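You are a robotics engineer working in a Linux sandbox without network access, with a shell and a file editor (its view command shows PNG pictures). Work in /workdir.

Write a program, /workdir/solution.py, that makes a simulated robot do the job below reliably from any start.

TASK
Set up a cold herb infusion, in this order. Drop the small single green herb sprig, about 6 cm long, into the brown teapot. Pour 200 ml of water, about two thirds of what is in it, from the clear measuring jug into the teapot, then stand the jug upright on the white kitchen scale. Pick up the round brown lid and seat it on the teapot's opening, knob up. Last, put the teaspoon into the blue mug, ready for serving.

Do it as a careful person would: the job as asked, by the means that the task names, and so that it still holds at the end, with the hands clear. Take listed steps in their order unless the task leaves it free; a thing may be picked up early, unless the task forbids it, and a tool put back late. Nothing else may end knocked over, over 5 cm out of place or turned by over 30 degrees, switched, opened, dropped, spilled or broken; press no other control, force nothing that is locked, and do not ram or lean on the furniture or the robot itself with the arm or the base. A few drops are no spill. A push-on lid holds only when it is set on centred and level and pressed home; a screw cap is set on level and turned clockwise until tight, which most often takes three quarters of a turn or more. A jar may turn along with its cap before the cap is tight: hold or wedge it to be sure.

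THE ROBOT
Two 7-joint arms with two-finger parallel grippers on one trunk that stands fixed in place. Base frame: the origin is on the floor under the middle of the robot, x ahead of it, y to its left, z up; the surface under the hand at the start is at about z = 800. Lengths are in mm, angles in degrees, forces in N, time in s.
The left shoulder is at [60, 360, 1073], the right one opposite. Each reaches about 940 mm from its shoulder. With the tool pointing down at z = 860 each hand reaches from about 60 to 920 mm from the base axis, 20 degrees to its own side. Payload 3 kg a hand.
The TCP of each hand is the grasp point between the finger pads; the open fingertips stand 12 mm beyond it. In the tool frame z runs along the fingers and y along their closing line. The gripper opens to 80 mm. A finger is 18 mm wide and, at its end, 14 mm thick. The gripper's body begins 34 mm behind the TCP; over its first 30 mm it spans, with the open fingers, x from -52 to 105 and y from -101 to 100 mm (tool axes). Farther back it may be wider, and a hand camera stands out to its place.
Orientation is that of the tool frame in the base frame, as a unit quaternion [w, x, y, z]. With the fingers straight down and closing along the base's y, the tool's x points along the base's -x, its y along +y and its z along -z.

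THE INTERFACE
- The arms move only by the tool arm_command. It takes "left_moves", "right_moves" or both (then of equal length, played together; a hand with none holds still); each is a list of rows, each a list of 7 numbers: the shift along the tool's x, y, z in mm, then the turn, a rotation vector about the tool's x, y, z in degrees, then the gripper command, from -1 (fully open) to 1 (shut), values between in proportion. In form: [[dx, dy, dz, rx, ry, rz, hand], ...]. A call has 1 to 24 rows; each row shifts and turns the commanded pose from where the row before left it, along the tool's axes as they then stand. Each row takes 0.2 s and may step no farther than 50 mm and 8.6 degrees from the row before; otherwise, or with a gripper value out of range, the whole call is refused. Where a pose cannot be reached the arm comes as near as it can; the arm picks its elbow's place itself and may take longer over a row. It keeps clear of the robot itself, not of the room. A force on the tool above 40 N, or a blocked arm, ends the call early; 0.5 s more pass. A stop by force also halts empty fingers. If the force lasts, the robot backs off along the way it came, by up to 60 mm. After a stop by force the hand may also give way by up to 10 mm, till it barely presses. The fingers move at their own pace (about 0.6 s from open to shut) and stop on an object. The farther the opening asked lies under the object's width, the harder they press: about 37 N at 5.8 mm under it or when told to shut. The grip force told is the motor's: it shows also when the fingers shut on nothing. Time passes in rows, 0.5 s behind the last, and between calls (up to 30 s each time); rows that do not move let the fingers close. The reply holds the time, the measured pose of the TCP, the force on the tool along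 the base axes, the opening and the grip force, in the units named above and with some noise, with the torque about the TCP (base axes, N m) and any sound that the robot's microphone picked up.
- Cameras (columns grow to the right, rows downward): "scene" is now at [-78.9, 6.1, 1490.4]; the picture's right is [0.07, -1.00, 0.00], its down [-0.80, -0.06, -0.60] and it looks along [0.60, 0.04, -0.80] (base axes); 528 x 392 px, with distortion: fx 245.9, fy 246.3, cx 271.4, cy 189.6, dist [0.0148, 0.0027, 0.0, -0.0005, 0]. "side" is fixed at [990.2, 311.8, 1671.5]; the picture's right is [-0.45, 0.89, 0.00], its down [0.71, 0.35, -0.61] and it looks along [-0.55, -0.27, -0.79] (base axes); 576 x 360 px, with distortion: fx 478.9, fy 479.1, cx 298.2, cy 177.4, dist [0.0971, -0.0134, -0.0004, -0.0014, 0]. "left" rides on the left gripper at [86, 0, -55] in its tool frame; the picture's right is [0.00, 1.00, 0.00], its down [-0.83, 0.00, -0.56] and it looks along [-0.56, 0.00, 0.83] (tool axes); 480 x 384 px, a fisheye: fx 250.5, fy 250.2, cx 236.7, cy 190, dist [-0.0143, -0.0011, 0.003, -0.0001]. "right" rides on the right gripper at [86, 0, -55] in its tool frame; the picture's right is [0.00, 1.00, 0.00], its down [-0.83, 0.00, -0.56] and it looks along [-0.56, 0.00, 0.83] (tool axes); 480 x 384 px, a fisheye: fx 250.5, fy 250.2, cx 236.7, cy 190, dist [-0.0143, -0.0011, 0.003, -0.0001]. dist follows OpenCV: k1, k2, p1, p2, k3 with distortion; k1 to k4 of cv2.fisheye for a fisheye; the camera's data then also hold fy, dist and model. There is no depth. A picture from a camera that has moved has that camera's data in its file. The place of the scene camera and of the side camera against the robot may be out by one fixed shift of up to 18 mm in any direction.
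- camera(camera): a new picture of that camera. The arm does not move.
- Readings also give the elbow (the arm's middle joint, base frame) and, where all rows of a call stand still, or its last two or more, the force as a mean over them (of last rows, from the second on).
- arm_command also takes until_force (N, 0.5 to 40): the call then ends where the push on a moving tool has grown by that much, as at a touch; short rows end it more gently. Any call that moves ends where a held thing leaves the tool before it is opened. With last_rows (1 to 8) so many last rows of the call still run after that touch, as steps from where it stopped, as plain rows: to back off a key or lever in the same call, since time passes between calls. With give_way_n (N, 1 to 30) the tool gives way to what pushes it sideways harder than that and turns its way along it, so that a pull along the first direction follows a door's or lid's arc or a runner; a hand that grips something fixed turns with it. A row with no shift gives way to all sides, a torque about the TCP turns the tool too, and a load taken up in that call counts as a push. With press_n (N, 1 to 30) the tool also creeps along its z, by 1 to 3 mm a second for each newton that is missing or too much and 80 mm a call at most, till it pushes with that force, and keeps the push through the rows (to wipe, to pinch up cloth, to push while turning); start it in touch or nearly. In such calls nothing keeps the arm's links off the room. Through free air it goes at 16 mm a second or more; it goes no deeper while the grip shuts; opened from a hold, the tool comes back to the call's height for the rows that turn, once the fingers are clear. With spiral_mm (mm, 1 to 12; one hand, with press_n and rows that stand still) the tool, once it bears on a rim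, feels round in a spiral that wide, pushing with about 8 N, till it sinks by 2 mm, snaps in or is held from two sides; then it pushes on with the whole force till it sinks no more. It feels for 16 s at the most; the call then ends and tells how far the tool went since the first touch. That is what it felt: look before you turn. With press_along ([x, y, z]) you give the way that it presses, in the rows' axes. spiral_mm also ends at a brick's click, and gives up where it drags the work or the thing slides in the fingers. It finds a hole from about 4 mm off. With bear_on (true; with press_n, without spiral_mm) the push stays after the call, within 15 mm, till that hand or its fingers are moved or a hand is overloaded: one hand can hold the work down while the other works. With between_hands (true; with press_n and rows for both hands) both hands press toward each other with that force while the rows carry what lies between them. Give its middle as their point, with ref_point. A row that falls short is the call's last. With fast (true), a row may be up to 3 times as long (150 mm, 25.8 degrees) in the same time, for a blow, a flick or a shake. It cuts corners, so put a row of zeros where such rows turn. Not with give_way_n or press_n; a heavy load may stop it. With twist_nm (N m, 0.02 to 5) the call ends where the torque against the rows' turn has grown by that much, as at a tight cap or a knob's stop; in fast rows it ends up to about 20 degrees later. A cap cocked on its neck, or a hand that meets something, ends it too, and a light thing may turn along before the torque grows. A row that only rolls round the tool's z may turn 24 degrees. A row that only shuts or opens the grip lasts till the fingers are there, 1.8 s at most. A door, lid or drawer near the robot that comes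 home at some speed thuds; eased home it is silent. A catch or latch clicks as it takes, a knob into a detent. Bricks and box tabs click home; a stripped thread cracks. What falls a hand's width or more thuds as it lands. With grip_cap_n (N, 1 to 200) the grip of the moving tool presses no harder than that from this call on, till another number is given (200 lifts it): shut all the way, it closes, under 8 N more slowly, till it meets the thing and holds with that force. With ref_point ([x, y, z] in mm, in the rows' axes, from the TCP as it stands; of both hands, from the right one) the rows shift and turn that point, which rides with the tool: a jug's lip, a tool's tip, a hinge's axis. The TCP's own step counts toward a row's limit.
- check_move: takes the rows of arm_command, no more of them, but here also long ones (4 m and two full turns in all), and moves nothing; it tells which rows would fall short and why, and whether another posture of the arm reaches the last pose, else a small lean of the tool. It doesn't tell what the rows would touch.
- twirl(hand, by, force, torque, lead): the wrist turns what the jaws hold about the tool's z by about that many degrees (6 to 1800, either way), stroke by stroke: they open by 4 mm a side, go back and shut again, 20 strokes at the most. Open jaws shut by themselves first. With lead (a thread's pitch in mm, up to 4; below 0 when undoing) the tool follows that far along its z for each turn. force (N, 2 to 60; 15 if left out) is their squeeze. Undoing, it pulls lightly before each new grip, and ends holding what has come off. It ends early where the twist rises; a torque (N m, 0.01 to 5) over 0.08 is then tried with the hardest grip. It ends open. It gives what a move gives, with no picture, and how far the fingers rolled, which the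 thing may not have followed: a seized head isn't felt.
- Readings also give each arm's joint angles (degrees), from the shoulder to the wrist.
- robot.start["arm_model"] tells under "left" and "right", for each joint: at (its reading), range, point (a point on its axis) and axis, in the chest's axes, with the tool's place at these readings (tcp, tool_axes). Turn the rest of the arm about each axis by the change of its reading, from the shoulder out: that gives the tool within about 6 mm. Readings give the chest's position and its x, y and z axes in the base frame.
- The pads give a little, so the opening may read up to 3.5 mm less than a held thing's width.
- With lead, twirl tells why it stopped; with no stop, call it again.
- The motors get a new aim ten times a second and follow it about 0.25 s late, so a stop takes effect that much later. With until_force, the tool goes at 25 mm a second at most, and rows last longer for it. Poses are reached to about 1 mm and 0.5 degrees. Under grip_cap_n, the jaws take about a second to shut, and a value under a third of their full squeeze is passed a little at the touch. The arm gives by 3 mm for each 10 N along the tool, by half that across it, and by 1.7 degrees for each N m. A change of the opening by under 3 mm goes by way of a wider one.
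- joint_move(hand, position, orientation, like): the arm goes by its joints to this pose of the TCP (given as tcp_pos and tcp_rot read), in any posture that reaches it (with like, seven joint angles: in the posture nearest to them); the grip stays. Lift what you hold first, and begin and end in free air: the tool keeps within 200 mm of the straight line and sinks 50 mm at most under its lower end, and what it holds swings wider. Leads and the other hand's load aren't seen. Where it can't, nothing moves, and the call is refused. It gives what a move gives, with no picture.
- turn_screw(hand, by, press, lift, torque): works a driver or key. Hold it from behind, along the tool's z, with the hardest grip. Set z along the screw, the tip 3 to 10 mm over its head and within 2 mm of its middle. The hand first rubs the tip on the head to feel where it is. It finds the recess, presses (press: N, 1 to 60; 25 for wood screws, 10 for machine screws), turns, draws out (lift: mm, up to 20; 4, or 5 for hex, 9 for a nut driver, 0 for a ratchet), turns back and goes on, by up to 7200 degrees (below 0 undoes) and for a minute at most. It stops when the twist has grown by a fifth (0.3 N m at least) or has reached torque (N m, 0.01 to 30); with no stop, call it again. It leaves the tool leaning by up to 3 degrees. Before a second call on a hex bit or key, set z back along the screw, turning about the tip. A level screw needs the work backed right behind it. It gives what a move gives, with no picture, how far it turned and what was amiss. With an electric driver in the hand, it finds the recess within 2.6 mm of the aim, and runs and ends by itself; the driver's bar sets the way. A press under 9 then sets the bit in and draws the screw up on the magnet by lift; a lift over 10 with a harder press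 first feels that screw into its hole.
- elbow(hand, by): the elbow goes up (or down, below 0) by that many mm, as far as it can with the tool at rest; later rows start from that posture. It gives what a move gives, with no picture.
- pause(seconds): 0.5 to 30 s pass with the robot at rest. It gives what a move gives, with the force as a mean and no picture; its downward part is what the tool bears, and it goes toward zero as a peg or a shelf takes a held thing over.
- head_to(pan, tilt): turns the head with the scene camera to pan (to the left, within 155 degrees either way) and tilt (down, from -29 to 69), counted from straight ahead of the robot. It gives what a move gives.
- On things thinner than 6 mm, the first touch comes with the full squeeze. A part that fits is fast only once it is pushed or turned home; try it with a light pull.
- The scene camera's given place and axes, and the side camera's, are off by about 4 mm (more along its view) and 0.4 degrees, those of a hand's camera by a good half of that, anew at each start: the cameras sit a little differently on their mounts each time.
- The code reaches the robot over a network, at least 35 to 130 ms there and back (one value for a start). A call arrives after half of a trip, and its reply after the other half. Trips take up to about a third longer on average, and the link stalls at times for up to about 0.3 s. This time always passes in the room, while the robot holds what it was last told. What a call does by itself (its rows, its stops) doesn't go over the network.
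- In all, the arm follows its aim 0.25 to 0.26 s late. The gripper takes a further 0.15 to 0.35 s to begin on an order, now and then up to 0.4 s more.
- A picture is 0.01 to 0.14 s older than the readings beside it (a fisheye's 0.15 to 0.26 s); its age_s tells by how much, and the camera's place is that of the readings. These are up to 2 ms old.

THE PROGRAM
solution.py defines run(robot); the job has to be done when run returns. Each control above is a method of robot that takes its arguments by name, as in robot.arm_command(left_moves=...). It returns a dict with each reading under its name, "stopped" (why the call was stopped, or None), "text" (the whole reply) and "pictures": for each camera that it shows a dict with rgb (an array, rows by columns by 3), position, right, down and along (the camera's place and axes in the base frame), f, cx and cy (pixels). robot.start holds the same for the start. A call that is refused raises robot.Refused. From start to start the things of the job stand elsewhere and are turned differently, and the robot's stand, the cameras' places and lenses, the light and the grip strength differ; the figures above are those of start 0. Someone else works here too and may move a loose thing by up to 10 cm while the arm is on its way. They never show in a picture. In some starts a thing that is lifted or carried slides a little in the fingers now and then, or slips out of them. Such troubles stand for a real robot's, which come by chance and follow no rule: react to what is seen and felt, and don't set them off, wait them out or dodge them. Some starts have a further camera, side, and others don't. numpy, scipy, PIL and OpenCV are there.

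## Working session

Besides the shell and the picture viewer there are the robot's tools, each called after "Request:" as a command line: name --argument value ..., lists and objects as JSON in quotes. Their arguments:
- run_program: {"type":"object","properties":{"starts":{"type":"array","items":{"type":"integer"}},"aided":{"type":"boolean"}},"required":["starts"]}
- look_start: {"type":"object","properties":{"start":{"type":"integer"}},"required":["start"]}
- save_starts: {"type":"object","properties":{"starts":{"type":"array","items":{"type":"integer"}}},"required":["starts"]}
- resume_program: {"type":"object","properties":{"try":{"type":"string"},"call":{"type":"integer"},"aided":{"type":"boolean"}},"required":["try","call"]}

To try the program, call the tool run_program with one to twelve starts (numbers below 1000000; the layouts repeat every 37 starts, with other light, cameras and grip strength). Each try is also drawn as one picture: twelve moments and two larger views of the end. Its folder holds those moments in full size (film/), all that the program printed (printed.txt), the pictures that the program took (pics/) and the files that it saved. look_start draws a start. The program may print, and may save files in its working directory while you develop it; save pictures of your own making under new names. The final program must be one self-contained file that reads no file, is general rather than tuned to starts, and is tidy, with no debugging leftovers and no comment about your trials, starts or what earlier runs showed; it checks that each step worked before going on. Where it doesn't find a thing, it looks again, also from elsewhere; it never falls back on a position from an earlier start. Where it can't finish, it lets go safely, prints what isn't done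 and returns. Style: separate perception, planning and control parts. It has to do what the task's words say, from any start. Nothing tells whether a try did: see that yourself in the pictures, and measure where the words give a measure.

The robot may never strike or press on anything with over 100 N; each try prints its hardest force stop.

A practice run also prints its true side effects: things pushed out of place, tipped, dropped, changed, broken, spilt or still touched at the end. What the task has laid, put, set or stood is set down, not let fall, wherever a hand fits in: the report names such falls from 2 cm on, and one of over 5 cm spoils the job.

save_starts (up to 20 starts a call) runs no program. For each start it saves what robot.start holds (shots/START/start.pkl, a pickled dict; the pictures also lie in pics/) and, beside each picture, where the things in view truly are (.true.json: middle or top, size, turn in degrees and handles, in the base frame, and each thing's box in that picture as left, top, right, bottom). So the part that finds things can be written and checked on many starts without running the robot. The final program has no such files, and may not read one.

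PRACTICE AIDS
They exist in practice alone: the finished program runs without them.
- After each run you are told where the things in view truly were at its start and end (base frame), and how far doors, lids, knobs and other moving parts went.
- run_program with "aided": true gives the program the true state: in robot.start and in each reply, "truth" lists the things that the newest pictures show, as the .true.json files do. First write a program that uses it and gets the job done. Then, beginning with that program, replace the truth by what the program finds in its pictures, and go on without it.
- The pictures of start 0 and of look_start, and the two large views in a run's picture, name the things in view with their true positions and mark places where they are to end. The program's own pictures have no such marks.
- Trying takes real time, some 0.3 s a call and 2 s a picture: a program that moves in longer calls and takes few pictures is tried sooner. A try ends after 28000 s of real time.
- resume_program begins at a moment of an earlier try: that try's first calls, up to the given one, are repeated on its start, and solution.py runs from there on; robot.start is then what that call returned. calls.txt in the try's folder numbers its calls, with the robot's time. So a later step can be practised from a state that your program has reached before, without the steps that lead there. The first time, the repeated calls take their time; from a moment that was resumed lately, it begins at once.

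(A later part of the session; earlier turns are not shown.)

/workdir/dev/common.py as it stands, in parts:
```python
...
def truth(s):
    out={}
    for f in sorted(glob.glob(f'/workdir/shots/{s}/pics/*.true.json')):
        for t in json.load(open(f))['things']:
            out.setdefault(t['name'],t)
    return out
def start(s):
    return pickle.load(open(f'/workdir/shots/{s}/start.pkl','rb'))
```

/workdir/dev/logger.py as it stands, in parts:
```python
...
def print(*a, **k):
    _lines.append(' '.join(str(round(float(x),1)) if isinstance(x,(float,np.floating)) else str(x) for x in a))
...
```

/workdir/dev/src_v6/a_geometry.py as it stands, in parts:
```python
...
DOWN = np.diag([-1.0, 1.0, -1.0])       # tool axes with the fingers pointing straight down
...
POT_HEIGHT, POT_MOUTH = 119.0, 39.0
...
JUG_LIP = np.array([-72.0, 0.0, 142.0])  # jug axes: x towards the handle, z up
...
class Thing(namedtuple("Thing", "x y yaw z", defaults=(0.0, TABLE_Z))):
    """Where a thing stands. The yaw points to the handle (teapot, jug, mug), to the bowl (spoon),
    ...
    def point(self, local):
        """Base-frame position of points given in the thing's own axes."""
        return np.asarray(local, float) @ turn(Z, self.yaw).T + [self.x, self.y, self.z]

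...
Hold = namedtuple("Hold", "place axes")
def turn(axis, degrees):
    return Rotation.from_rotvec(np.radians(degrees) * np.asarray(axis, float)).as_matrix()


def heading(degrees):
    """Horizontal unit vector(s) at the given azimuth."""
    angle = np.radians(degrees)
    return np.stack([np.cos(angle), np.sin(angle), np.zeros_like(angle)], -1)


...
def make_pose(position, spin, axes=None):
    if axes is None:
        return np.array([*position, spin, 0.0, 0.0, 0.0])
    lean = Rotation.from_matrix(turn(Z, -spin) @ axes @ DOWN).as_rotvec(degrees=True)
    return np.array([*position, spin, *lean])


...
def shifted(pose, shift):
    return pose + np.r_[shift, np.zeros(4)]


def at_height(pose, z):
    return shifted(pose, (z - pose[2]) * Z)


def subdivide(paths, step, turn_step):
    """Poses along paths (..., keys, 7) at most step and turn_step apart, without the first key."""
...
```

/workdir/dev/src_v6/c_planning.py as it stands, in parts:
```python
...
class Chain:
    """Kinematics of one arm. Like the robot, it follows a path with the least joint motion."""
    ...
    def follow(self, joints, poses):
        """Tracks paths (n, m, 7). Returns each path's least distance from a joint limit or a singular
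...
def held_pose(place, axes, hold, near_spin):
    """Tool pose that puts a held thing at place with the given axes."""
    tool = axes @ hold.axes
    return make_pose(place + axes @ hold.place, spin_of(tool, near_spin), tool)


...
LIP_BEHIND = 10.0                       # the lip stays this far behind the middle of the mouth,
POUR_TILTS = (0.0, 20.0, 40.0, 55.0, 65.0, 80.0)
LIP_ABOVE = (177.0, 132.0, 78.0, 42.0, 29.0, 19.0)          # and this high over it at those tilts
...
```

```bash
cd /workdir/dev && cat src/b_perception.py
```

```text
# ======================================================================================
# Perception
# ======================================================================================

WORK_AREA = (290.0, 800.0, -560.0, 560.0)       # x and y range in which things are looked for
FINGER_PARTS = [((0, 12), (14, 12), (17, -8), (0, -8)), ((6, -6), (17, -4), (31, -24), (31, -38), (12, -38))]


def ramp(values, none, full):
    return np.clip((values - none) / (full - none), 0, 1)


# How much a pixel looks like each material, from its brightness and its red and blue against green,
# all as logarithms and counted from those of the table's wood.
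MATERIALS = {
    "wood": lambda light, red, blue: ramp(np.hypot(red, blue - red), 0.4, 0.15) * ramp(light, -1.2, -0.7),
    "dark": lambda light, red, blue: ramp(light, -0.15, -0.9) * ramp(blue, 0.9, 0.6),
    "glaze": lambda light, red, blue: ramp(red, 0.04, 0.26) * ramp(light, -0.1, -0.5) * ramp(light, -2.5, -1.3),
    "hollow": lambda light, red, blue: np.maximum(ramp(light, -1.1, -2.4),
                                                  ramp(red, 0.15, -0.2) * ramp(light, -0.1, -0.5)),
    "glass": lambda light, red, blue: ramp(blue - red, -0.1, 0.7) * 2.5,
    "water": lambda light, red, blue: (ramp(blue - red, 0.1, 0.35) * ramp(blue - red, 0.8, 0.6)
                                       * ramp(light, -0.7, -0.4)),
    "tint": lambda light, red, blue: -red,
    "pale": lambda light, red, blue: ramp(blue - red, 0.1, 0.65),
    "blue": lambda light, red, blue: ramp(blue - red, 0.9, 1.35),
    "white": lambda light, red, blue: ramp(blue - red, 0.25, 0.7) * ramp(light, -0.2, 0.3),
    "green": lambda light, red, blue: ramp(red, -0.06, -0.22) * ramp(blue, 0.3, 0.05) * ramp(light, 0.05, -0.25),
    "steel": lambda light, red, blue: np.minimum(1, ramp(blue - red, 0.1, 0.65)
                                                 + ramp(light, -0.15, -1.1) * ramp(red, 0.2, 0.05)),
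}


class Picture:
    """A hand camera's picture. Counting its colours from the wood's takes out the light and the camera's
    colour cast. What the hand hides is NaN."""

    def __init__(self, data, pose, opening):
        self.data, self.pose, self.opening = data, pose, opening
        self.position = np.float32(data["position"])
        self.axes = np.float32([data["right"], data["down"], data["along"]])
        logs = np.log(cv2.GaussianBlur(np.float32(data["rgb"]), (0, 0), 0.6) + 6)
        colours = np.dstack([logs.mean(2), logs[..., 0] - logs[..., 1], logs[..., 2] - logs[..., 1]])
        colours[self.hidden()] = np.nan
        self.colours = np.moveaxis(colours - self.wood_colour(colours), 2, 0)

    def project(self, points):
        seen = (np.asarray(points, np.float32) - self.position) @ self.axes.T
        off_axis = np.hypot(seen[..., 0], seen[..., 1]) + 1e-6
        angle = np.arctan2(off_axis, seen[..., 2])
        bent = angle * np.polyval(np.float32([*self.data["dist"][::-1], 1]), np.minimum(angle, 1.3) ** 2)
        focal, centre = [self.data["f"], self.data["fy"]], [self.data["cx"], self.data["cy"]]
        return seen[..., :2] * (bent / off_axis)[..., None] * np.float32(focal) + np.float32(centre)

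    def sample(self, image, points):
        """The image's values where the points (n, m, 3) appear."""
        return cv2.remap(image, self.project(points), None, cv2.INTER_LINEAR, borderValue=(np.nan,) * 4)

    @lru_cache(maxsize=24)
    def shade(self, material, blur=0.0):
        image = np.float32(MATERIALS[material](*self.colours))
        if not blur:
            return image
        seen = np.isfinite(image)
        weight = cv2.GaussianBlur(np.float32(seen), (0, 0), blur)
        return cv2.GaussianBlur(np.nan_to_num(image), (0, 0), blur) / np.where(seen, weight, np.nan)

    def from_tool(self, points):
        return self.pose[:3] + np.asarray(points, float) @ tool_axes(self.pose).T

    def hidden(self):
        rows, columns = np.indices(self.data["rgb"].shape[:2])
        mask = np.uint8(np.hypot(columns - self.data["cx"], rows - self.data["cy"]) > 260)
        edge = self.project(self.from_tool(grid_points((23,), np.linspace(-130, 130, 27), (-34,))))
        mask[rows > np.interp(columns, *edge.T)] = 1
        for side, part in product((-1, 1), FINGER_PARTS):
            corners = [(x, side * (self.opening / 2 + y), z) for x in (-10, 10) for y, z in part]
            cv2.fillConvexPoly(mask, cv2.convexHull(np.int32(self.project(self.from_tool(corners)))), 1)
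        return cv2.dilate(mask, np.ones((11, 11), np.uint8)) > 0

    def wood_colour(self, colours):
        seen = self.sample(colours, area_grid(WORK_AREA, 8, TABLE_Z)).reshape(-1, 3)
        seen = seen[(seen[:, 1] > 0.1) & (seen[:, 1] < 0.55) & (seen[:, 2] < -0.3)]
        if len(seen) < 20:
            return np.full(3, np.nan, np.float32)
        return np.median(seen[seen[:, 0] >= np.percentile(seen[:, 0], 25)], axis=0)


def area_grid(area, step, z):
    """Points (x, y, 3) that cover an area at the height z."""
    x, y = np.meshgrid(np.arange(*area[:2], step), np.arange(*area[2:], step), indexing="ij")
    return np.dstack([x, y, np.full_like(x, z)])


def area_around(thing, reach):
    return thing.x - reach, thing.x + reach, thing.y - reach, thing.y + reach


def fuse(pictures, points, values):
    """Mean of the values that the pictures give for the points; near views count most. NaN if none does."""
    weights = np.array([np.sum((points - picture.position) ** 2, axis=-1) ** -2.0 for picture in pictures])
    weights = weights * np.isfinite(values)
    return np.nansum(weights * values, 0) / np.where(weights.any(0), weights.sum(0), np.nan)


def top_view(pictures, material, points):
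    """The material's shade at the points, 0 where they are out of view."""
    shades = [picture.sample(picture.shade(material), points) for picture in pictures]
    return np.nan_to_num(fuse(pictures, points, shades))


# ---- Outlines ------------------------------------------------------------------------
# A piece of outline is a row of points with tangents and radii, in the thing's own axes. The edge is seen
# at that radius from each point, square to the tangent and to the line of sight, with the material inside.

Outline = namedtuple("Outline", "material points tangents radii")


def curve(material, points):
    """An edge that runs anticlockwise round the material, seen from above."""
    points = np.array(points, float)
    return Outline(material, (points[1:] + points[:-1]) / 2, np.diff(points, axis=0), np.zeros(len(points) - 1))


def ring(material, radius, height, count=36):
    angles = np.linspace(0, 360, count + 1)
    return curve(material, np.reshape(radius, (-1, 1)) / np.cos(np.pi / count) * heading(angles) + height * Z)


def tube(material, stations, count):
    """Both sides of a bent rod through the stations (x, z, radius)."""
    x, z, radii = (np.interp(np.linspace(0, len(stations) - 1, count), np.arange(len(stations)), column)
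                   for column in np.transpose(stations))
    points = np.column_stack([x, 0 * x, z])
    tangents = np.gradient(points, axis=0)
    return Outline(material, np.vstack([points, points]), np.vstack([tangents, -tangents]), np.r_[radii, radii])


def ball(material, height, radius, count=36):
    tangents = heading(np.arange(count) * 360 / count)
    return Outline(material, np.tile(height * Z, (count, 1)), tangents, np.full(count, radius))


def plate(material, along, across, height, count):
    """The straight parts of the sides of a level rectangle, given by its ranges."""
    corners = [(along[i], across[j], height) for i, j in ((0, 0), (1, 0), (1, 1), (0, 1), (0, 0))]
    sides = [curve(material, np.linspace(a, b, count + 3)[1:-1]) for a, b in zip(corners, corners[1:])]
    return Outline(material, *(np.concatenate([side[k] for side in sides]) for k in (1, 2, 3)))


def inverse(outline):
    return outline._replace(tangents=-outline.tangents)


JUG_RIM_RADII = np.interp(np.abs(wrap(np.linspace(0, 360, 49))), (0, 145, 165, 180), (59.5, 59.5, 64.5, 72))
SPOON_STATIONS = SPOON_PROFILE[1:-1, [0, 2, 1]]         # as (x, z, radius)

# A thing shows as a blob of some material, at a height, with a radius and at a place along the thing.
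Blob = namedtuple("Blob", "material height radius along", defaults=(0.0,))
# The sharp outlines place a thing exactly; the rough ones only help to tell it from other things.
Model = namedtuple("Model", "blobs sharp rough least_support yaw_step", defaults=(10.0,))
MODELS = {
    "teapot": Model(
        [Blob("hollow", POT_HEIGHT, 38), Blob("glaze", 75, 62)],
        [ring("hollow", POT_MOUTH - 1, POT_HEIGHT, 60),
         tube("dark", [(-82, 55, 17), (-97, 80, 11), (-108, 103, 8.5), (-120, 114, 7.5)], 10)],
        [ball("glaze", 71, 67), tube("dark", [(80, 100, 7.5), (100, 98, 7.5), (113, 72, 7.5), (110, 55, 7.5)], 8)],
        0.4),
    "scale": Model(
        [Blob("white", SCALE_HEIGHT, 90)],
        [plate("white", (-110, 110), (-85, 85), 15, 14)],
        [inverse(plate("white", (-95, -72), (-30, 30), SCALE_HEIGHT, 3))],
        0.4),
    "jug": Model(
        [Blob("water", 30, 48)],
        [ring("glass", JUG_RIM_RADII, JUG_HEIGHT, 48), ring("glass", 51.3, JUG_WATER_LEVEL),
         tube("glass", [(66, 135, 10.5), (92, 133, 10.5)], 8), tube("glass", [(95, 125, 10.5), (95, 45, 10.5)], 5)],
        [ring("glass", JUG_FOOT, 2, 18)],
        0.4),
    "mug": Model(
        [Blob("pale", 80, 38), Blob("blue", 50, 42)],
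        [ring("pale", MUG_RADIUS + 0.8, MUG_HEIGHT),
         tube("blue", [(46, 80, 6), (63, 78, 5), (72, 55, 4.5), (61, 28, 4.5)], 12)],
        [inverse(ring("blue", 36.5, MUG_HEIGHT, 18)), ring("blue", MUG_RADIUS, 3, 18)],
        0.3),
    "lid": Model(
        [Blob("glaze", 15, 40)],
        [ring(material, LID_RADIUS, LID_EDGE_HEIGHT, 30) for material in ("dark", "glaze")],
        [],
        0.5, 360.0),
    "spoon": Model(
        [Blob("pale", 8, 14, 46)],
        [tube("steel", SPOON_STATIONS[:5], 16), tube("pale", SPOON_STATIONS[6:], 9),
         curve("pale", [(68, -6, 6), (70, 0, 6), (68, 6, 6)]),
         curve("steel", [(-68, 2, 2), (-69, 0, 2), (-68, -2, 2)])],
        [],
        0.6, 5.0),
}


def outline_fit(outlines, pictures, places, axes, blur, full=1.0):
    """For each placing (n, 3), (n, 3, 3): the mean step in shade across the outlines where they are in
    view, as a share of the full step. Outlines that are mostly out of view count for less."""
    total, count = np.zeros(len(places)), np.zeros(len(places))
    places, axes = np.float32(places), np.float32(axes).swapaxes(1, 2)
    for material, points, tangents, radii in outlines:
        centres, tangents = np.float32(points) @ axes + places[:, None], np.float32(tangents) @ axes
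        radii, steps = np.float32(radii)[:, None], []
        for picture in pictures:
            sight = centres - picture.position
            distance = np.linalg.norm(sight, axis=-1, keepdims=True)
            outward = np.cross(sight, tangents)
            outward /= np.linalg.norm(outward, axis=-1, keepdims=True) + 1e-6
            edge = radii / np.sqrt(np.maximum(1 - (radii / distance) ** 2, 0.3))
            gap = np.maximum((1 + blur) * distance / picture.data["f"], 1.3)
            inside = centres + np.where(edge > 0, np.maximum(edge - gap, 0), -gap) * outward
            shade = picture.shade(material, blur)
            step = picture.sample(shade, inside) - picture.sample(shade, centres + (edge + gap) * outward)
            steps.append(np.clip(step / full, -0.5, 1))
        steps = fuse(pictures, centres, steps)
        total += np.nansum(steps, axis=1)
        count += np.isfinite(steps).sum(axis=1)
    return total / np.maximum(count, 0.6 * sum(len(outline.radii) for outline in outlines))


def climb(score, start, steps, rounds):
    """Pattern search for the best of score(candidates), with steps that halve when nothing is gained."""
    best, steps = np.array(start, float), np.array(steps, float)
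    pattern = np.array(list(product(*[(0, -1, 1) if step else (0,) for step in steps])))
    for _ in range(rounds):
        scores = score(best + pattern * steps)
        winner = int(np.argmax(scores))
        best = best + pattern[winner] * steps
        if winner == 0:
            steps /= 2
    return best, scores[winner]


# ---- Things on the table -------------------------------------------------------------

def find_blobs(pictures, blob, area, count):
    """Middles of the patches that look most like the blob and least like their surroundings."""
    step = max(2.0, blob.radius / 8)
    points = area_grid(area + 1.8 * blob.radius * np.array([-1, 1, -1, 1]), step, TABLE_Z + blob.height)
    reach = np.hypot(*np.mgrid[-15:16, -15:16]) * step / blob.radius
    disc, around = reach < 1, (reach > 1.25) & (reach < 1.8)
    kernel = disc / disc.sum() - around / around.sum()
    contrast = cv2.filter2D(np.float32(top_view(pictures, blob.material, points)), -1, kernel)
    x, y = points[..., 0], points[..., 1]
    peaks = ((contrast == ndimage.maximum_filter(contrast, 11)) & (contrast > 0.03)
             & (x > area[0]) & (x < area[1]) & (y > area[2]) & (y < area[3]))
    return points[peaks][np.argsort(-contrast[peaks])[:count], :2]


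class Matcher:
    """Fits a thing's outlines to pictures. Candidates are rows of x, y and yaw."""

    def __init__(self, name, pictures):
        self.model, self.pictures = MODELS[name], pictures
        self.yaws = np.arange(0, 360, self.model.yaw_step)
        self.turning = 0.4 * self.model.yaw_step * (len(self.yaws) > 1)

    def fit(self, candidates, outlines, blur, full):
        places = np.column_stack([candidates[:, :2], np.full(len(candidates), TABLE_Z)])
        axes = Rotation.from_euler("z", candidates[:, 2:], degrees=True).as_matrix()
        return outline_fit(outlines, self.pictures, places, axes, blur, full)

    def coarse(self, candidates):
        return self.fit(candidates, self.model.sharp + self.model.rough, 2.5, 0.5)

    def best_yaw(self, places):
        """The best candidate among places (n, yaws, 2) that go with the yaws."""
        candidates = np.column_stack([places.reshape(-1, 2), np.tile(self.yaws, len(places))])
        return candidates[np.argmax(self.coarse(candidates))]

    def approach(self, start):
        return climb(self.coarse, start, (3, 3, self.turning), 6)[0]

    def settle(self, start):
        """The exact fit near start, and the share of its outlines that the pictures support."""
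        best = climb(lambda candidates: self.fit(candidates, self.model.sharp, 1.0, 1.0),
                     self.approach(start), (1.5, 1.5, self.turning / 2), 12)[0]
        return Thing(*best), self.fit(best[None], self.model.sharp + self.model.rough, 1.2, 0.35)[0]

    def search(self, area):
        starts = []
        for blob in self.model.blobs:
            shifts = blob.radius / 5 * grid_points((-1, 0, 1), (-1, 0, 1), (0,))[:, None]
            for middle in find_blobs(self.pictures, blob, area, int(np.clip(160 / blob.radius, 3, 10))):
                places = middle + (shifts - blob.along * heading(self.yaws))[..., :2]
                starts.append(self.approach(self.best_yaw(places)))
        if not starts:
            return None, 0.0
        best = np.array(starts)[np.argsort(-self.coarse(np.array(starts)))[:3]]
        fits = [self.settle(start) for start in best]
        fits.append(self.settle(self.best_yaw(np.tile(best[0, :2], (1, len(self.yaws), 1)))))
        return max(fits, key=lambda fit: fit[1])


def find_sprig(pictures, area):
    """The green patch that has the sprig's size and lies by itself."""
    for middle in find_blobs(pictures, Blob("green", 6, 26), area, 4):
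        points = area_grid(area_around(Thing(*middle), 70), 1.0, TABLE_Z + 6)
        green, places = top_view(pictures, "green", points), points[..., :2]
        for _ in range(3):
            inner = green * (np.linalg.norm(places - middle, axis=-1) < 40)
            middle = np.average(places, (0, 1), inner + 1e-9)
        spread, directions = np.linalg.eigh(np.cov(places.reshape(-1, 2).T, aweights=inner.ravel() + 1e-9))
        if 150 < inner.sum() < 1400 and green.sum() < 1.3 * inner.sum() and spread[0] < 11 ** 2:
            return Thing(*middle, np.degrees(np.arctan2(directions[1, 1], directions[0, 1])))
    return None


def locate(name, pictures, near=None):
    """Where a thing stands on the table, or None. With near, only that neighbourhood is searched, and a
    thing that is still there keeps about its yaw, even if its handle is out of view."""
    area = area_around(near, 125) if near else WORK_AREA
    if name == "sprig":
        return find_sprig(pictures, area)
    matcher = Matcher(name, pictures)
    thing, support = matcher.search(area)
    if near:
        tracked, its_support = matcher.settle(near[:3])
        if thing is None or its_support + 0.1 > support or tracked.distance_to(thing) < 8:
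            thing, support = tracked, its_support
    expected = near and thing and thing.distance_to(near) < 12
    return thing if support >= matcher.model.least_support * (0.75 if expected else 1) else None


# ---- Everything else on the table ----------------------------------------------------

def silhouettes(picture, things):
    mask = np.zeros(picture.colours[0].shape, np.uint8)
    for name, thing in things.items():
        for along, across, radius, height in BULK[name]:
            circle = (radius + 8) * heading(np.arange(0, 360, 30)) + (along, across, 0)
            corners = picture.project(thing.point(np.vstack([circle, circle + (height + 5) * Z])))
            cv2.fillConvexPoly(mask, cv2.convexHull(np.int32(corners)), 1)
    return mask > 0


class StereoPair:
    """The surfaces that two pictures from places side by side show, apart from the known things. Both are
    redrawn as if taken straight down, with their rows along the line between the two places."""

    FOCAL, SIZE, CENTRE = 240.0, 760, np.array([260, 380])

    def __init__(self, first, second, things):
        self.origin = first.position
        line = second.position - first.position
        base = np.linalg.norm(line)
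        across = np.cross(line, Z) / np.linalg.norm(np.cross(line, Z))
        self.axes = np.float32([line / base, across, np.cross(line / base, across)])
        rows, columns = np.indices((self.SIZE, self.SIZE), np.int16)
        rays = np.broadcast_arrays(columns - self.CENTRE[0], rows - self.CENTRE[1], self.FOCAL)
        rays = np.stack(rays, -1, dtype=np.float32) @ self.axes
        images, usable = zip(*(self.redraw(picture, rays, things) for picture in (first, second)))
        shift = self.match(images)
        shift[(shift < 4) | ~usable[0] | ~usable[1][rows, np.clip(columns - np.int16(shift), 0, columns)]] = np.nan
        # Most of what is seen is the table, which shows up any error in the two places.
        error = shift - base * rays[..., 2] / (TABLE_Z - self.origin[2])
        shift -= np.median(np.append(error[np.abs(error) < 3], 0))
        self.depth = np.float32(self.FOCAL * base / shift)
        self.points = (self.origin + rays * self.depth[..., None] / self.FOCAL)[np.isfinite(shift)]

    @staticmethod
    def redraw(picture, rays, things):
        layers = np.dstack([*picture.colours, np.float32(silhouettes(picture, things))])
        colours = picture.sample(layers, picture.position + rays)
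        usable = ndimage.binary_erosion(np.isfinite(colours[..., 0]) & (colours[..., 3] == 0), iterations=3)
        levels = np.nan_to_num(colours[..., :3]) * np.float32([60, 120, 120]) + np.float32([170, 128, 100])
        return np.uint8(np.clip(levels, 0, 255)), usable

    def match(self, images, strip=152, overlap=20):
        """Each pixel's shift between the two images, found in overlapping strips to save memory."""
        matcher = cv2.StereoSGBM_create(0, 96, 5, P1=600, P2=2400, disp12MaxDiff=1, uniquenessRatio=12,
                                        speckleWindowSize=60, speckleRange=1, mode=cv2.STEREO_SGBM_MODE_HH)
        parts = []
        for top in range(0, self.SIZE, strip):
            above = min(top, overlap)
            shifts = matcher.compute(*(image[top - above:top + strip + overlap] for image in images))
            parts.append(shifts[above:above + strip])
        return np.float32(np.vstack(parts)) / 16

    def depth_behind(self, points):
        """How far behind each point this pair sees a surface; NaN where it sees none."""
        seen = (points - self.origin) @ self.axes.T
        pixels = np.rint(seen[:, :2] * self.FOCAL / seen[:, 2:] + self.CENTRE).astype(int)
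        column, row = np.clip(pixels, 0, self.SIZE - 1).T
        return self.depth[row, column] - seen[:, 2]


def column_distances(solid):
    """Each cell's distance, in cells, from the nearest of solid columns that rise from the lowest layer."""
    squares = np.full(solid.shape, 100.0 ** 2, np.float32)
    for layer in np.flatnonzero(solid.any(axis=(0, 1))):
        beside = np.float32(ndimage.distance_transform_edt(~solid[..., layer]))
        above = np.arange(solid.shape[2] - layer, dtype=np.float32)
        np.minimum(squares[..., layer:], beside[..., None] ** 2 + above ** 2, out=squares[..., layer:])
    return np.sqrt(squares)


class Clutter:
    """Everything on the table that is not one of the known things, as solid columns up to the highest
    surface seen. A surface is dropped if other pairs see through it and none confirms it. Flat things
    only show in that the table is not bare wood there."""

    AREA, CELL, LOWEST, HIGHEST = (260.0, 1000.0, -680.0, 680.0), 5.0, 24.0, 290.0

    def __init__(self, pictures, things):
        pairs = [StereoPair(first, second, things) for first, second in zip(pictures[::2], pictures[1::2])]
        points = np.vstack([pair.points for pair in pairs])
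        low, high = (*self.AREA[::2], TABLE_Z - 10), (*self.AREA[1::2], TABLE_Z + self.HIGHEST)
        points = points[((points > low) & (points < high)).all(1)]
        self.table_edge = np.percentile(points[points[:, 2] < TABLE_Z + 10, 0], 2)
        points = points[points[:, 2] > TABLE_Z + self.LOWEST]
        behind = np.array([pair.depth_behind(points) for pair in pairs])
        points = points[((np.abs(behind) < 20).sum(0) > 1) | ~(behind > 20).any(0)]
        counts = np.zeros(self.cells(high + 150 * Z) + 1, np.float32)
        np.add.at(counts, tuple(self.cells(points).T), 1)
        surface = (counts > 0) & (ndimage.uniform_filter(counts, 3) * 27 > 15.5)
        solid = np.logical_or.accumulate(surface[..., ::-1], axis=2)[..., ::-1]
        footprint, square = solid[..., 0], np.ones((3, 3))      # lone patches too thin to stand are mismatches
        solid[~ndimage.binary_propagation(ndimage.binary_erosion(footprint, square), square, footprint)] = False
        self.field = (column_distances(solid) - 0.5) * self.CELL
        covered = top_view(pictures, "wood", area_grid(self.AREA, self.CELL, TABLE_Z)) < 0.5
        self.bare = ndimage.distance_transform_edt(~ndimage.binary_opening(covered, np.ones((4, 4)))) * self.CELL

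    def cells(self, points):
        return np.rint((points - (*self.AREA[::2], TABLE_Z)) / self.CELL).astype(int)

    def bare_radius(self, spots):
        """How far the table is bare around each spot."""
        return self.bare[tuple(self.cells(spots)[:, :2].T)]

    def distance(self, points):
        cells = self.cells(points)
        inside = np.clip(cells, 0, np.array(self.field.shape) - 1)
        beyond = np.linalg.norm(np.float32(cells - inside), axis=-1) * self.CELL
        return np.hypot(self.field[inside[..., 0], inside[..., 1], inside[..., 2]], beyond)


# ---- Things in the hand --------------------------------------------------------------

def held_fit(outlines, picture, hold, slips, blur, full):
    """How well the picture supports that the hand has the thing at each slip (n, 3) from the given hold."""
    axes = tool_axes(picture.pose) @ hold.axes.T
    places = picture.pose[:3] - (hold.place + slips) @ axes.T
    return outline_fit(outlines, [picture], places, np.tile(axes, (len(slips), 1, 1)), blur, full)


def lid_slip(picture, hold):
    """How far from the given hold the hand really has the lid; zero if the picture does not show it."""
    def fit(slips, blur=1.5, full=1.0):
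        return held_fit(MODELS["lid"].sharp, picture, hold, slips, blur, full)

    slips = grid_points(range(-9, 10, 3), range(-6, 7, 3), range(-6, 7, 3))
    best = slips[np.argmax(fit(slips, 3.5, 0.5) - np.linalg.norm(slips, axis=1) / 1000)]
    best = climb(fit, best, (1.5, 1.5, 1.5), 10)[0]
    return best if fit(best[None], 2.0, 0.35)[0] > 0.5 else np.zeros(3)


def jug_slide(picture, hold):
    """How far the full jug has slid down between the pads: its water then looks smaller."""
    slips = grid_points(range(-8, 9, 2), range(-8, 9, 2), range(-8, 37, 2))
    return slips[np.argmax(held_fit([ring("tint", 51.3, JUG_WATER_LEVEL, 48)], picture, hold, slips, 1.2, 0.06)), 2]


# ---- Results -------------------------------------------------------------------------

def mouth_points(pot):
    points = area_grid(area_around(pot, POT_MOUTH), 1.0, TABLE_Z + POT_HEIGHT)
    return points[np.hypot(points[..., 0] - pot.x, points[..., 1] - pot.y) < POT_MOUTH - 3][None]


def sprig_is_in(picture, pot):
    """In the dark of the brown teapot only the sprig is green."""
    smooth = cv2.GaussianBlur(np.float32(picture.data["rgb"]), (0, 0), 3) + 1
    red, green, blue = picture.sample(smooth, mouth_points(pot))[0].T
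    return np.mean(green ** 2 > 1.7 * red * blue) > 0.01


def mouth_is_shut(picture, pot):
    """The mouth shows as brown glaze, with nothing of the dark inside."""
    light, glaze = (picture.sample(image, mouth_points(pot)) for image in (picture.colours[0], picture.shade("glaze")))
    return np.mean(light < -1.9) < 0.02 and np.mean(glaze > 0.2) > 0.7


def spoon_is_in(picture, mug):
    """The end of the handle shows beyond the mug's rim."""
    handle = tube("steel", [(45, 0, 4), (66, 0, 4.3)], 10)
    leans, azimuths = grid_points((24, 28, 32), np.arange(0, 360, 2), (0,))[:, :2].T
    axes = Rotation.from_euler("yz", np.column_stack([leans - 90, azimuths]), degrees=True).as_matrix()
    middles = mug.point((0, 0, 66)) + 12.5 * heading(azimuths)
    free_handle = np.abs(wrap(azimuths - mug.yaw)) > 18
    return outline_fit([handle], [picture], middles, axes, 1.2, 0.35)[free_handle].max() > 0.52


DIGIT_PITCH, DIGIT_WIDTH, DIGIT_HEIGHT, DISPLAY_STEP = 11.0, 9.8, 14.0, 0.5


def digit_template(digit):
    font = cv2.FONT_HERSHEY_COMPLEX if digit in (1, 3) else cv2.FONT_HERSHEY_SIMPLEX    # the nearer shape
    sheet = cv2.putText(np.zeros((200, 200), np.uint8), str(digit), (30, 160), font, 5, 255, 20)
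    left, top, width, height = cv2.boundingRect(sheet)
    size = (round(DIGIT_WIDTH / DISPLAY_STEP), round(DIGIT_HEIGHT / DISPLAY_STEP))
    glyph = cv2.resize(np.float32(sheet[top:top + height, left:left + width]), size, interpolation=cv2.INTER_AREA)
    return cv2.GaussianBlur(np.pad(glyph, ((4, 4), (1, 1))), (0, 0), 1.5)


def read_scale(picture, scale):
    """The three-figure weight on the display in grams, or None."""
    along, across = np.meshgrid(np.arange(-66, -100, -DISPLAY_STEP), np.arange(35, -20, -DISPLAY_STEP), indexing="ij")
    display = scale.point(np.dstack([along, across, np.full_like(along, SCALE_HEIGHT)]))
    ink = np.nan_to_num(-picture.sample(np.float32(picture.data["rgb"]).mean(2), display))
    matches = np.array([cv2.matchTemplate(ink, digit_template(digit), cv2.TM_CCOEFF_NORMED) for digit in range(10)])
    matches = ndimage.maximum_filter(matches, (1, 1, 3))
    pitch = round(DIGIT_PITCH / DISPLAY_STEP)
    places = np.array([matches[..., k * pitch:matches.shape[2] - (2 - k) * pitch] for k in range(3)])
    fits = places.max(1).min(0)
    row, column = np.unravel_index(np.argmax(places.max(1).sum(0)), fits.shape)
    return int(places[:, :, row, column].argmax(1) @ (100, 10, 1)) if fits[row, column] > 0.68 else None
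```

```bash
cd /workdir/dev && ./build.sh final && cat mock.py; cat h2.py h3.py; cat ds.py data.py ed.py tr.py; ls /workdir /workdir/shots | head -80
```

```text
1660 ../solution.py
import sys,pickle,os,copy,multiprocessing as mp
os.environ['OMP_NUM_THREADS']='1';os.environ['OPENBLAS_NUM_THREADS']='1'
exec(open('ds.py').read()); exec(open('src/d_control.py').read())
from common import truth,start
if not os.path.exists('cl.pkl'):
    run_,L=next(logs('016_start29')); Ps=[pic(d) for d in L[:8]]; T=true(L[7]); C=Clutter(Ps,T); C.bare=np.full_like(C.bare,100); pickle.dump((C.__dict__,tuple(T['scale'])),open('cl.pkl','wb'))
CD,CS=pickle.load(open('cl.pkl','rb')); RealClutter=Clutter
def things_of(t):
    def th(n,off=0,dy=0,key='centre'):
        x=t[n];p=np.array(x[key][:2])+off*heading(x['yaw']+dy)[:2];return Thing(p[0],p[1],x['yaw']+dy)
    return dict(teapot=th('teapot',3.5),jug=th('measuring jug',-14.5),lid=th('teapot lid'),mug=th('mug',-19),scale=th('kitchen scale pan',-18,90,'top'),sprig=th('marjoram sprig'),spoon=th('teaspoon'))
class Robot:
    class Refused(Exception): pass
    def __init__(s,n):
        s.start=st=start(n); s.T=things_of(truth(n)); s.r=dict(st,stopped=None); s.held={}; s.calls=0; s.minm=99
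        s.ch={k:Chain(st['arm_model'][k],np.array(st['chest position']),np.array(st['chest axes'])) for k in('left','right')}
    def pose(s,k):
        w,x,y,z=s.r[k+'_tcp_rot']; return np.array(s.r[k+'_tcp_pos'],float),Rotation.from_quat([x,y,z,w]).as_matrix()
    def put(s,k,p,A):
        x,y,z,w=Rotation.from_matrix(A).as_quat(); s.r[k+'_tcp_pos']=list(p); s.r[k+'_tcp_rot']=[w,x,y,z]
    def arm_command(s,left_moves=None,right_moves=None,until_force=None):
        s.calls+=1; k='left' if left_moves else 'right'; rows=np.array(left_moves or right_moves); p,A=s.pose(k); P=[]; s.r=dict(s.r,stopped=None)
        assert len(rows)<=24 and np.linalg.norm(rows[:,:3],axis=1).max()<=50 and np.linalg.norm(rows[:,3:6],axis=1).max()<=8.6,rows
        for r in rows: p=p+A@r[:3]; A=A@Rotation.from_rotvec(r[3:6],degrees=True).as_matrix(); P.append(make_pose(p,spin_of(A,0),A))
        m,_,j=s.ch[k].follow(s.r[k+'_joint angles'],np.array([P])); s.r[k+'_joint angles']=list(j[0]); s.put(k,p,A)
        if m[0]<0.5 and sys._getframe(2).f_code.co_name!='go_home': print('LIMIT',round(m[0]),[f.name for f in __import__('traceback').extract_stack()[-6:-1]])
        w=(1-rows[-1,6])*40
        if w==0:
            if k not in s.held:
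                n=min(GRIP_WIDTHS,key=lambda n:np.linalg.norm(s.T[n].point((50,0,114) if n=='jug' else (0,0,10))-p)); t=s.T[n]; s.held[k]=n,A.T@(t.point((0,0,0))-p),A.T@turn(Z,t.yaw)
            w={'sprig':10,'jug':4,'lid':18,'spoon':6}[s.held[k][0]]
        elif k in s.held:
            n,o,B=s.held.pop(k); q=p+A@o; B=A@B; s.T[n]=Thing(q[0],q[1],np.degrees(np.arctan2(B[1,0],B[0,0])))
        s.r[k+'_grip_width']=w
        if until_force and sys._getframe(2).f_code.co_name=='touch' and len(rows)<24: s.r['stopped']='touch'
        return s.r
    def pause(s,seconds): s.calls+=1; s.r=dict(s.r,stopped=None); return s.r
    def camera(s,camera): s.calls+=1; return dict(pictures={camera:None})
    def joint_move(s,hand,position,orientation,like):
        s.r=dict(s.r,stopped=None); s.r[hand+'_tcp_pos']=position; s.r[hand+'_tcp_rot']=orientation; s.r[hand+'_joint angles']=like; return s.r
def one(n):
    global print,locate,Picture,StereoPair,Clutter,lid_slip,sprig_is_in,mouth_is_shut,spoon_is_in,read_scale
    out=[]; print=lambda *a:out.append(' '.join(map(str,a)))
    n,seed=n; R=Robot(n); Picture=lambda d,pose,o:type('P',(),dict(position=pose[:3])); StereoPair=lambda *a:None; sc=R.T['scale']
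    if seed:
        rng=np.random.default_rng([n,seed]); cl0=RealClutter.__new__(RealClutter); cl0.__dict__.update(CD); o=np.array([sc.x-CS[0],sc.y-CS[1]]); cl0.AREA=tuple(np.array(RealClutter.AREA)+np.repeat(o,2))
        for name in MOVE:
            for _ in range(50):
                t=R.T[name]; d=rng.uniform(40,100)*heading(rng.uniform(0,360)); t=Thing(t.x+d[0],t.y+d[1],t.yaw+rng.uniform(-20,20)); B=np.array(BULK[name],float); c=t.point(B[:,:3]*(1,1,0)+5*Z)
                if (Obstacles(R.T,cl0,[name]).distance(c)-B[:,2]).min()>5 and (c[:,0]-B[:,2]).min()>CD['table_edge']+o[0]: R.T[name]=t; break
    locate=lambda name,p,near=None:R.T[name]
    def Clutter(p,t):
        c=RealClutter.__new__(RealClutter); c.__dict__.update(CD); o=np.array([sc.x-CS[0],sc.y-CS[1]]); c.AREA=tuple(np.array(RealClutter.AREA)+np.repeat(o,2)); c.table_edge+=o[0]; return c
    lid_slip=lambda p,h:np.zeros(3); globals()["jug_slide"]=lambda *a:0; sprig_is_in=mouth_is_shut=spoon_is_in=lambda *a:True; read_scale=lambda *a:260
    saved={}
    def wrapf(name,show):
        f=saved[name]=globals()[name]
        def g(*a,**k):
            t0=time.time(); r=f(*a,**k); print(name[5:9],show(r) if r is not None else None,*(['%.0fs'%(time.time()-t0)]*(time.time()-t0>8))); return r
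        globals()[name]=g
    for nm in('plan_pour','plan_shifting_pinch','plan_sprig_grasp','plan_lid_grasp','plan_serving_grasp','plan_shifting_grasp'): wrapf(nm,lambda r:'%.0f'%r.clearance)
    wrapf('plan_rest',lambda r:str(np.round(r[[0,1,3]]).astype(int)))
    if os.environ.get('V'): sys.stdout.write(str({k:tuple(int(x) for x in v[:3]) for k,v in R.T.items()})+'\n')
    try: run(R)
    except Exception: print(__import__('traceback').format_exc()[-100:])
    globals().update(saved)
    o=[x for i,x in enumerate(out) if not(i and x==out[i-1]) and not x.startswith(('The scale shows','All four'))]
    return '%2d/%d '%(n,seed)+'|'.join(o)[:330]
MOVE=os.environ.get('MOVE','sprig,lid,spoon,jug').split(',')
if __name__=='__main__':
    seed=int(sys.argv[1]); ns=[int(a) for a in sys.argv[2:]] or range(37)
    with mp.Pool(os.cpu_count()) as p:
        for r in p.imap(one,[(n,seed) for n in ns]): sys.stdout.write(r+'\n'); sys.stdout.flush()
import pickle,numpy as np
exec(open('src/a_geometry.py').read()); exec(open('src/c_planning.py').read())
st=pickle.load(open('/workdir/shots/0/start.pkl','rb'))
ch=Chain(st['arm_model']['left'],np.array(st['chest position']),np.array(st['chest axes']))
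print(ch.limits, ch.points.round(), ch.axes.round(2), ch.zero)
home=make_pose((500,420,1160),0,turn(Y,16)@DOWN)
aim=make_pose(st['left_tcp_pos'],0)
hj=ch.follow(st['left_joint angles'],subdivide(np.array([[aim,home]]),30,10))[2][0]; print(hj.round())
for P in ((450,200),(550,200),(650,200),(550,400),(550,50)):
  print('TCP',P)
  for up in (1,-1):
    line=''
    for h in range(-180,180,20):
        z=heading(h); y=up*Z; A=np.column_stack([np.cross(y,z),y,z])
        best=None
        for near in (-180,0,180):
            p=make_pose((*P,934),spin_of(A,near),A)
            path=np.array([[home,at_height(p,1100),p]])
            m,tr,j=ch.follow(hj,subdivide(path,30,8))
            if best is None or m[0]>best[0]: best=(m[0],tr[0,-1,5,2]-800,j[0])
        line+=' %d:%s'%(h,'%.0f/%.0f'%best[:2] if best[0]>0 else '-')
    print(' up',up,line)
import numpy as np
exec(open('src/a_geometry.py').read())
from common import truth
for n in range(37):
    t=truth(n); pot=np.array(t['teapot']['centre'][:2])
    f=lambda k,off=0,key='centre':'%4d,%4d'%tuple(np.array(t[k][key][:2])+off*heading(t[k]['yaw'])[:2]-pot)
    print('%2d pot %d,%3d | jug'%(n,*pot),f('measuring jug',-14.5),'yaw%5d'%t['measuring jug']['yaw'],'| lid',f('teapot lid'),'| sprig',f('marjoram sprig'),'| spoon',f('teaspoon'))
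import pickle,glob,numpy as np,cv2,time
exec(open('src/a_geometry.py').read()); exec(open('src/c_planning.py').read()); exec(open('src/b_perception.py').read())
from data import logs
from sheet import sheet
def pic(d):
    r=d['read'];s=d['cam'];w,x,y,z=r[s+'_tcp_rot'];A=Rotation.from_quat([x,y,z,w]).as_matrix()
    return Picture(d,make_pose(r[s+'_tcp_pos'],spin_of(A,0),A),r[s+'_grip_width'])
def true(d):
    T=d['truth']
    def th(n,off=0,dy=0,key='centre'):
        x=T[n];p=np.array(x[key][:2])+off*heading(x['yaw']+dy)[:2];return Thing(p[0],p[1],x['yaw']+dy)
    return dict(teapot=th('teapot',3.5),jug=th('jug',-14.5),lid=th('lid'),mug=th('mug',-19),scale=th('scale',-18,90,'top'),sprig=th('sprig'),spoon=th('spoon'))
def dots(im,P,pts,col,s=1):
    for u,v in P.project(pts).reshape(-1,2)*s+(s-1)/2:
        if 0<=u<im.shape[1]-1 and 0<=v<im.shape[0]-1: im[int(round(v)),int(round(u))]=col
def draw(im,P,outlines,place,axes,col,s=1):
    for m,pts,tan,rad in outlines:
        c=pts@axes.T+place; t=tan@axes.T; sight=c-P.position; D=np.linalg.norm(sight,axis=1,keepdims=True)
        o=np.cross(sight,t); o/=np.linalg.norm(o,axis=1,keepdims=True)
        e=rad[:,None]/np.sqrt(np.maximum(1-(rad[:,None]/D)**2,.3))
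        for u,v in P.project(c+e*o)*s+(s-1)/2:
            if 0<=u<im.shape[1] and 0<=v<im.shape[0]: cv2.circle(im,(int(round(u)),int(round(v))),1 if s>1 else 0,col,-1)
def crop(P,name,things,half=110,size=330):
    t=things[0]; u,v=P.project(t.point((0,0,{'teapot':80,'jug':90,'mug':60}.get(name,10))))
    s=3; im=cv2.resize(np.uint8(np.clip(P.data['rgb']*(150/np.median(P.data['rgb'][...,0][50:250]))**.7,0,255)),None,fx=s,fy=s,interpolation=cv2.INTER_CUBIC)
    for t,c in zip(things,[(0,255,255),(255,0,255)]):
        if t is not None and name in MODELS: draw(im,P,MODELS[name].sharp+MODELS[name].rough,t.point((0,0,0)),turn(Z,t.yaw),c,s)
    im=cv2.getRectSubPix(im,(2*half*s,2*half*s),(float(u*s),float(v*s)))
    return cv2.resize(im,(size,size),interpolation=cv2.INTER_AREA)
import pickle,glob,numpy as np
def logs(pat='013*'):
    for f in sorted(glob.glob(f'/workdir/runs/{pat}/log.pkl')):
        yield f.split('/')[-2],pickle.load(open(f,'rb'))
def sub(f,a,b):
    s=open(f).read(); assert s.count(a)==1,(f,a,s.count(a)); open(f,'w').write(s.replace(a,b))
G,P,C,D='src/a_geometry.py','src/b_perception.py','src/c_planning.py','src/d_control.py'
import pickle,sys,numpy as np
run=sys.argv[1]; a=int(sys.argv[2]); b=int(sys.argv[3]); side=sys.argv[4]; names=sys.argv[5:]
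for n,m,c,r,t in pickle.load(open(f'/workdir/runs/{run}/trace.pkl','rb')):
    if a<=n<=b:
        print(n,m[:5],c[:10],'t%.1f'%r['time'],np.round(r[side+'_tcp_pos']).astype(int),'F',r[side+'_wrist_force'],'T',r[side+'_torque'],'w',r[side+'_grip_width'],r[side+'_grip_force'],(r.get('stopped') or '')[:40],r.get('heard',''),
          *[(k,np.round(t[k].get('centre',t[k].get('top'))).astype(int).tolist(),round(t[k]['yaw']),t[k].get('tilt','')) for k in names if k in t])
/workdir:
__pycache__
dev
pics
runs
shots
solution.py
start0

/workdir/shots:
0
1
10
11
12
13
14
15
16
17
18
19
2
20
21
22
23
24
25
26
27
28
29
3
30
31
32
33
34
35
36
4
5
6
7
8
9
```

View /workdir/start0/pics/000_side.png

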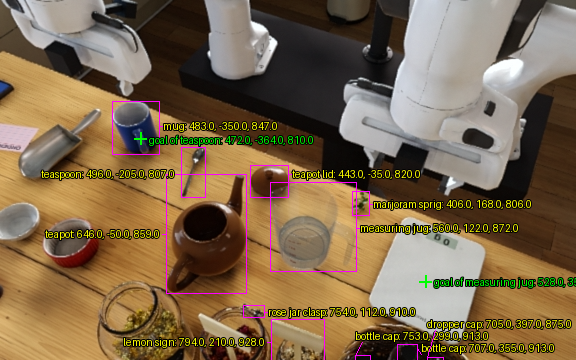

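```bash
cd /workdir/dev && cat > h4.py <<'EOF'
import numpy as np
exec(open('src/a_geometry.py').read())
from common import truth
for n in range(37):
    t=truth(n); pot=np.array(t['teapot']['centre'][:2]); sc=np.array(t['kitchen scale pan']['top'][:2])
    f=lambda k,off=0,key='centre':'%4d,%4d'%tuple(np.array(t[k][key][:2])+off*heading(t[k]['yaw'])[:2])
    print('%2d pot %d,%3d y%4d|jug'%(n,*pot,t['teapot']['yaw']),f('measuring jug',-14.5),'y%4d'%t['measuring jug']['yaw'],'|scale %d,%d'%tuple(sc),'|lid',f('teapot lid'))
t=truth(0)
print([(k,np.round(v.get('centre',v.get('top'))).astype(int).tolist(),np.round(v.get('size',0)).astype(int).tolist()) for k,v in t.items() if abs(v.get('centre',v.get('top'))[1]-100)<500])
EOF
python3 h4.py; nproc; free -m
```

```text
 0 pot 646,-50 y   0|jug  559, 107 y  87 |scale 528,350 |lid  443, -35
 1 pot 646,  0 y   0|jug  639, 169 y 180 |scale 528,400 |lid  414,  -7
 2 pot 646,  0 y   0|jug  633, 211 y -97 |scale 528,400 |lid  427, -80
 3 pot 696,  0 y   0|jug  648, 211 y  -8 |scale 578,400 |lid  495, -33
 4 pot 646,-50 y   0|jug  627, 127 y  67 |scale 528,350 |lid  432, -60
 5 pot 696, 50 y   0|jug  654, 232 y  98 |scale 578,450 |lid  503,  57
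 6 pot 646, 50 y   0|jug  560, 259 y -90 |scale 528,450 |lid  410,  60
 7 pot 696,  0 y   0|jug  610, 209 y -90 |scale 578,400 |lid  468, -69
 8 pot 696,-50 y   0|jug  633, 169 y  -1 |scale 578,350 |lid  492, -52
 9 pot 596,-50 y   0|jug  471, 179 y 173 |scale 478,350 |lid  413,-127
10 pot 646,  0 y   0|jug  629, 156 y-173 |scale 528,400 |lid  414,  45
11 pot 593,-42 y -17|jug  578, 188 y 170 |scale 478,400 |lid  357,  46
12 pot 696,  0 y   0|jug  540, 210 y-166 |scale 578,400 |lid  485, -34
13 pot 646,  0 y   0|jug  560, 209 y -90 |scale 528,400 |lid  414, -50
14 pot 646,  0 y   0|jug  638, 157 y 180 |scale 528,400 |lid  420, -57
15 pot 646,-50 y   0|jug  612, 127 y 167 |scale 528,350 |lid  414, -85
16 pot 646,-50 y   0|jug  578, 116 y  80 |scale 528,350 |lid  439, -69
17 pot 596,  0 y   0|jug  534, 200 y -29 |scale 478,400 |lid  385, -66
18 pot 646,  0 y   0|jug  560, 209 y -90 |scale 528,400 |lid  435,-108
19 pot 646,  0 y   0|jug  613, 195 y -78 |scale 528,400 |lid  451,   7
20 pot 646,-50 y   0|jug  639, 142 y 168 |scale 528,350 |lid  434, -44
21 pot 555, -5 y -78|jug  377, 226 y   7 |scale 478,400 |lid  374, -83
22 pot 646,  0 y   0|jug  597, 188 y -22 |scale 528,400 |lid  435, -17
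23 pot 646,  0 y   0|jug  574, 202 y -74 |scale 528,400 |lid  412,   9
24 pot 646,  0 y   0|jug  619, 178 y  35 |scale 528,400 |lid  438, -80
25 pot 646,  0 y   0|jug  560, 209 y -90 |scale 528,400 |lid  424,   7
26 pot 646, 50 y   0|jug  617, 255 y -15 |scale 528,450 |lid  404, -17
27 pot 696, 50 y   0|jug  667, 219 y  -9 |scale 578,450 |lid  491, 138
28 pot 646, 50 y   0|jug  449, 265 y -87 |scale 528,450 |lid  432, -17
29 pot 596, 50 y   0|jug  573, 253 y  17 |scale 478,450 |lid  384,  36
30 pot 646,-50 y   0|jug  604, 150 y -68 |scale 528,350 |lid  436,  88
31 pot 696,  0 y   0|jug  664, 211 y -95 |scale 578,400 |lid  506, -54
32 pot 696, 50 y   0|jug  665, 210 y 170 |scale 578,450 |lid  488, -18
33 pot 596,  0 y   0|jug  556, 198 y -87 |scale 478,400 |lid  407,  16
34 pot 696,  0 y   0|jug  653, 184 y  38 |scale 578,400 |lid  456, 167
35 pot 696,  0 y   0|jug  602, 209 y -21 |scale 578,400 |lid  470, -46
36 pot 596, 50 y   0|jug  567, 224 y  75 |scale 478,450 |lid  394,  33
[('marjoram sprig', [406, 168, 806], [61, 29, 11]), ('teapot', [646, -50, 859], [253, 140, 119]), ('measuring jug', [560, 122, 872], [173, 120, 145]), ('kitchen scale pan', [528, 350, 818], [146, 140]), ('teapot lid', [443, -35, 820], [86, 86, 40]), ('teaspoon', [496, -205, 807], [140, 29, 14]), ('mug', [483, -350, 847], [116, 78, 95]), ('bottle cap', [707, 355, 913], [24, 24, 18]), ('lemon sign', [794, 210, 928], [73, 22, 242]), ('dropper cap', [705, 397, 875], [24, 24, 125]), ('rose jar clasp', [754, 112, 910], 0)]
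2
               total        used        free      shared  buff/cache   available
Mem:            3987         357        3551          13         305        3630
Swap:              0           0           0
```

```bash
cd /workdir/dev && cat > x0.py <<'EOF'
import pickle,numpy as np
exec(open('src/a_geometry.py').read()); exec(open('src/c_planning.py').read())
st=pickle.load(open('/workdir/shots/0/start.pkl','rb'))
CH={s:Chain(st['arm_model'][s],np.array(st['chest position']),np.array(st['chest axes'])) for s in('left','right')}
HOMEP={s:make_pose((500,420*k,1160),0,turn(Y,16)@DOWN) for s,k in(('left',1),('right',-1))}
HJ={s:CH[s].follow(st[s+'_joint angles'],subdivide(np.array([[make_pose(st[s+'_tcp_pos'],0),HOMEP[s]]]),30,10))[2][0] for s in CH}
def prong(pitch,h,up,r=96):
    zt=turn(Y,-pitch)@np.array([-1.,0,0]); x=up*turn(Y,-pitch)@Z
    return Hold(np.array([r,0,h]),np.column_stack([x,np.cross(zt,x),zt]))
def pourpose(pot,yaw,tilt):
    A=turn(Z,yaw)@turn(Y,-tilt); lip=pot.point((0,0,POT_HEIGHT+np.interp(tilt,POUR_TILTS,LIP_ABOVE)))+LIP_BEHIND*heading(yaw)
    return lip-A@JUG_LIP,A
EOF
cat > x1.py <<'EOF'
exec(open('x0.py').read())
print(CH['right'].limits, HJ['right'].round())
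for pot in (Thing(596,-50),Thing(696,50)):
 for up in (1,-1):
  for pitch in (20,35,50):
    line=''
    for flow in range(20,121,20):
        yaw=flow-180; H=prong(pitch,70,up); best=[]
        for near in ([flow-180,flow+180] if up>0 else [flow]):
            st0=pot.point((-130,215,0)); sc=pot.point((-118,400,18))
            g=held_pose(st0,turn(Z,yaw),H,near)
            keys=[HOMEP['right'],at_height(g,1050),g,shifted(g,154*Z)]
            pour=[held_pose(*pourpose(pot,yaw,t),H,near) for t in POUR_TILTS]
            e=held_pose(sc,turn(Z,yaw),H,near)
            m=[CH['right'].follow(HJ['right'],subdivide(np.array([k]),40,10))[0][0] for k in (keys,keys+pour,keys+pour+pour[::-1]+[shifted(e,136*Z),e])]
            best.append(m)
        line+=' %d:%s'%(flow,'/'.join('%.0f'%max(x,-1) for x in max(best,key=lambda m:m[1])))
    print(pot[:2],'camup' if up>0 else 'camdn',pitch,line)
EOF
python3 x1.py
```

```text
[[-164.  164.]
 [ -99.   99.]
 [-164.  164.]
 [  27.  174.]
 [-164.  164.]
 [ -33.  179.]
 [-209.  119.]] [ -1. -11.  -6. 115.  -3.  92.  -6.]
(596, -50) camup 20  20:28/-1/-1 40:-1/-1/-1 60:-1/-1/-1 80:27/-1/-1 100:42/12/12 120:48/34/34
(596, -50) camup 35  20:1/-1/-1 40:-1/-1/-1 60:-1/-1/-1 80:22/-1/-1 100:36/4/4 120:48/22/22
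(596, -50) camup 50  20:22/5/5 40:10/3/3 60:-1/-1/-1 80:14/-1/-1 100:29/-1/-1 120:45/12/12
(596, -50) camdn 20  20:14/-1/-1 40:-1/-1/-1 60:-1/-1/-1 80:-1/-1/-1 100:18/18/18 120:25/25/25
(596, -50) camdn 35  20:14/2/-1 40:-1/-1/-1 60:-1/-1/-1 80:13/13/13 100:23/23/23 120:29/29/29
(596, -50) camdn 50  20:6/-1/-1 40:3/3/3 60:6/6/6 80:20/20/20 100:28/28/28 120:33/33/33
(696, 50) camup 20  20:37/11/11 40:-1/-1/-1 60:2/-1/-1 80:33/-1/-1 100:48/14/14 120:36/-1/-1
(696, 50) camup 35  20:37/11/-1 40:-1/-1/-1 60:7/-1/-1 80:25/-1/-1 100:41/10/9 120:-1/-1/-1
(696, 50) camup 50  20:37/-1/-1 40:17/-1/-1 60:16/-1/-1 80:5/-1/-1 100:23/8/-1 120:33/-1/-1
(696, 50) camdn 20  20:-1/-1/-1 40:-1/-1/-1 60:-1/-1/-1 80:15/15/15 100:23/23/13 120:30/-1/-1
(696, 50) camdn 35  20:-1/-1/-1 40:-1/-1/-1 60:-1/-1/-1 80:20/20/20 100:28/28/9 120:34/-1/-1
(696, 50) camdn 50  20:16/-1/-1 40:16/-1/-1 60:18/-1/-1 80:26/5/-1 100:34/19/-1 120:38/-1/-1
```

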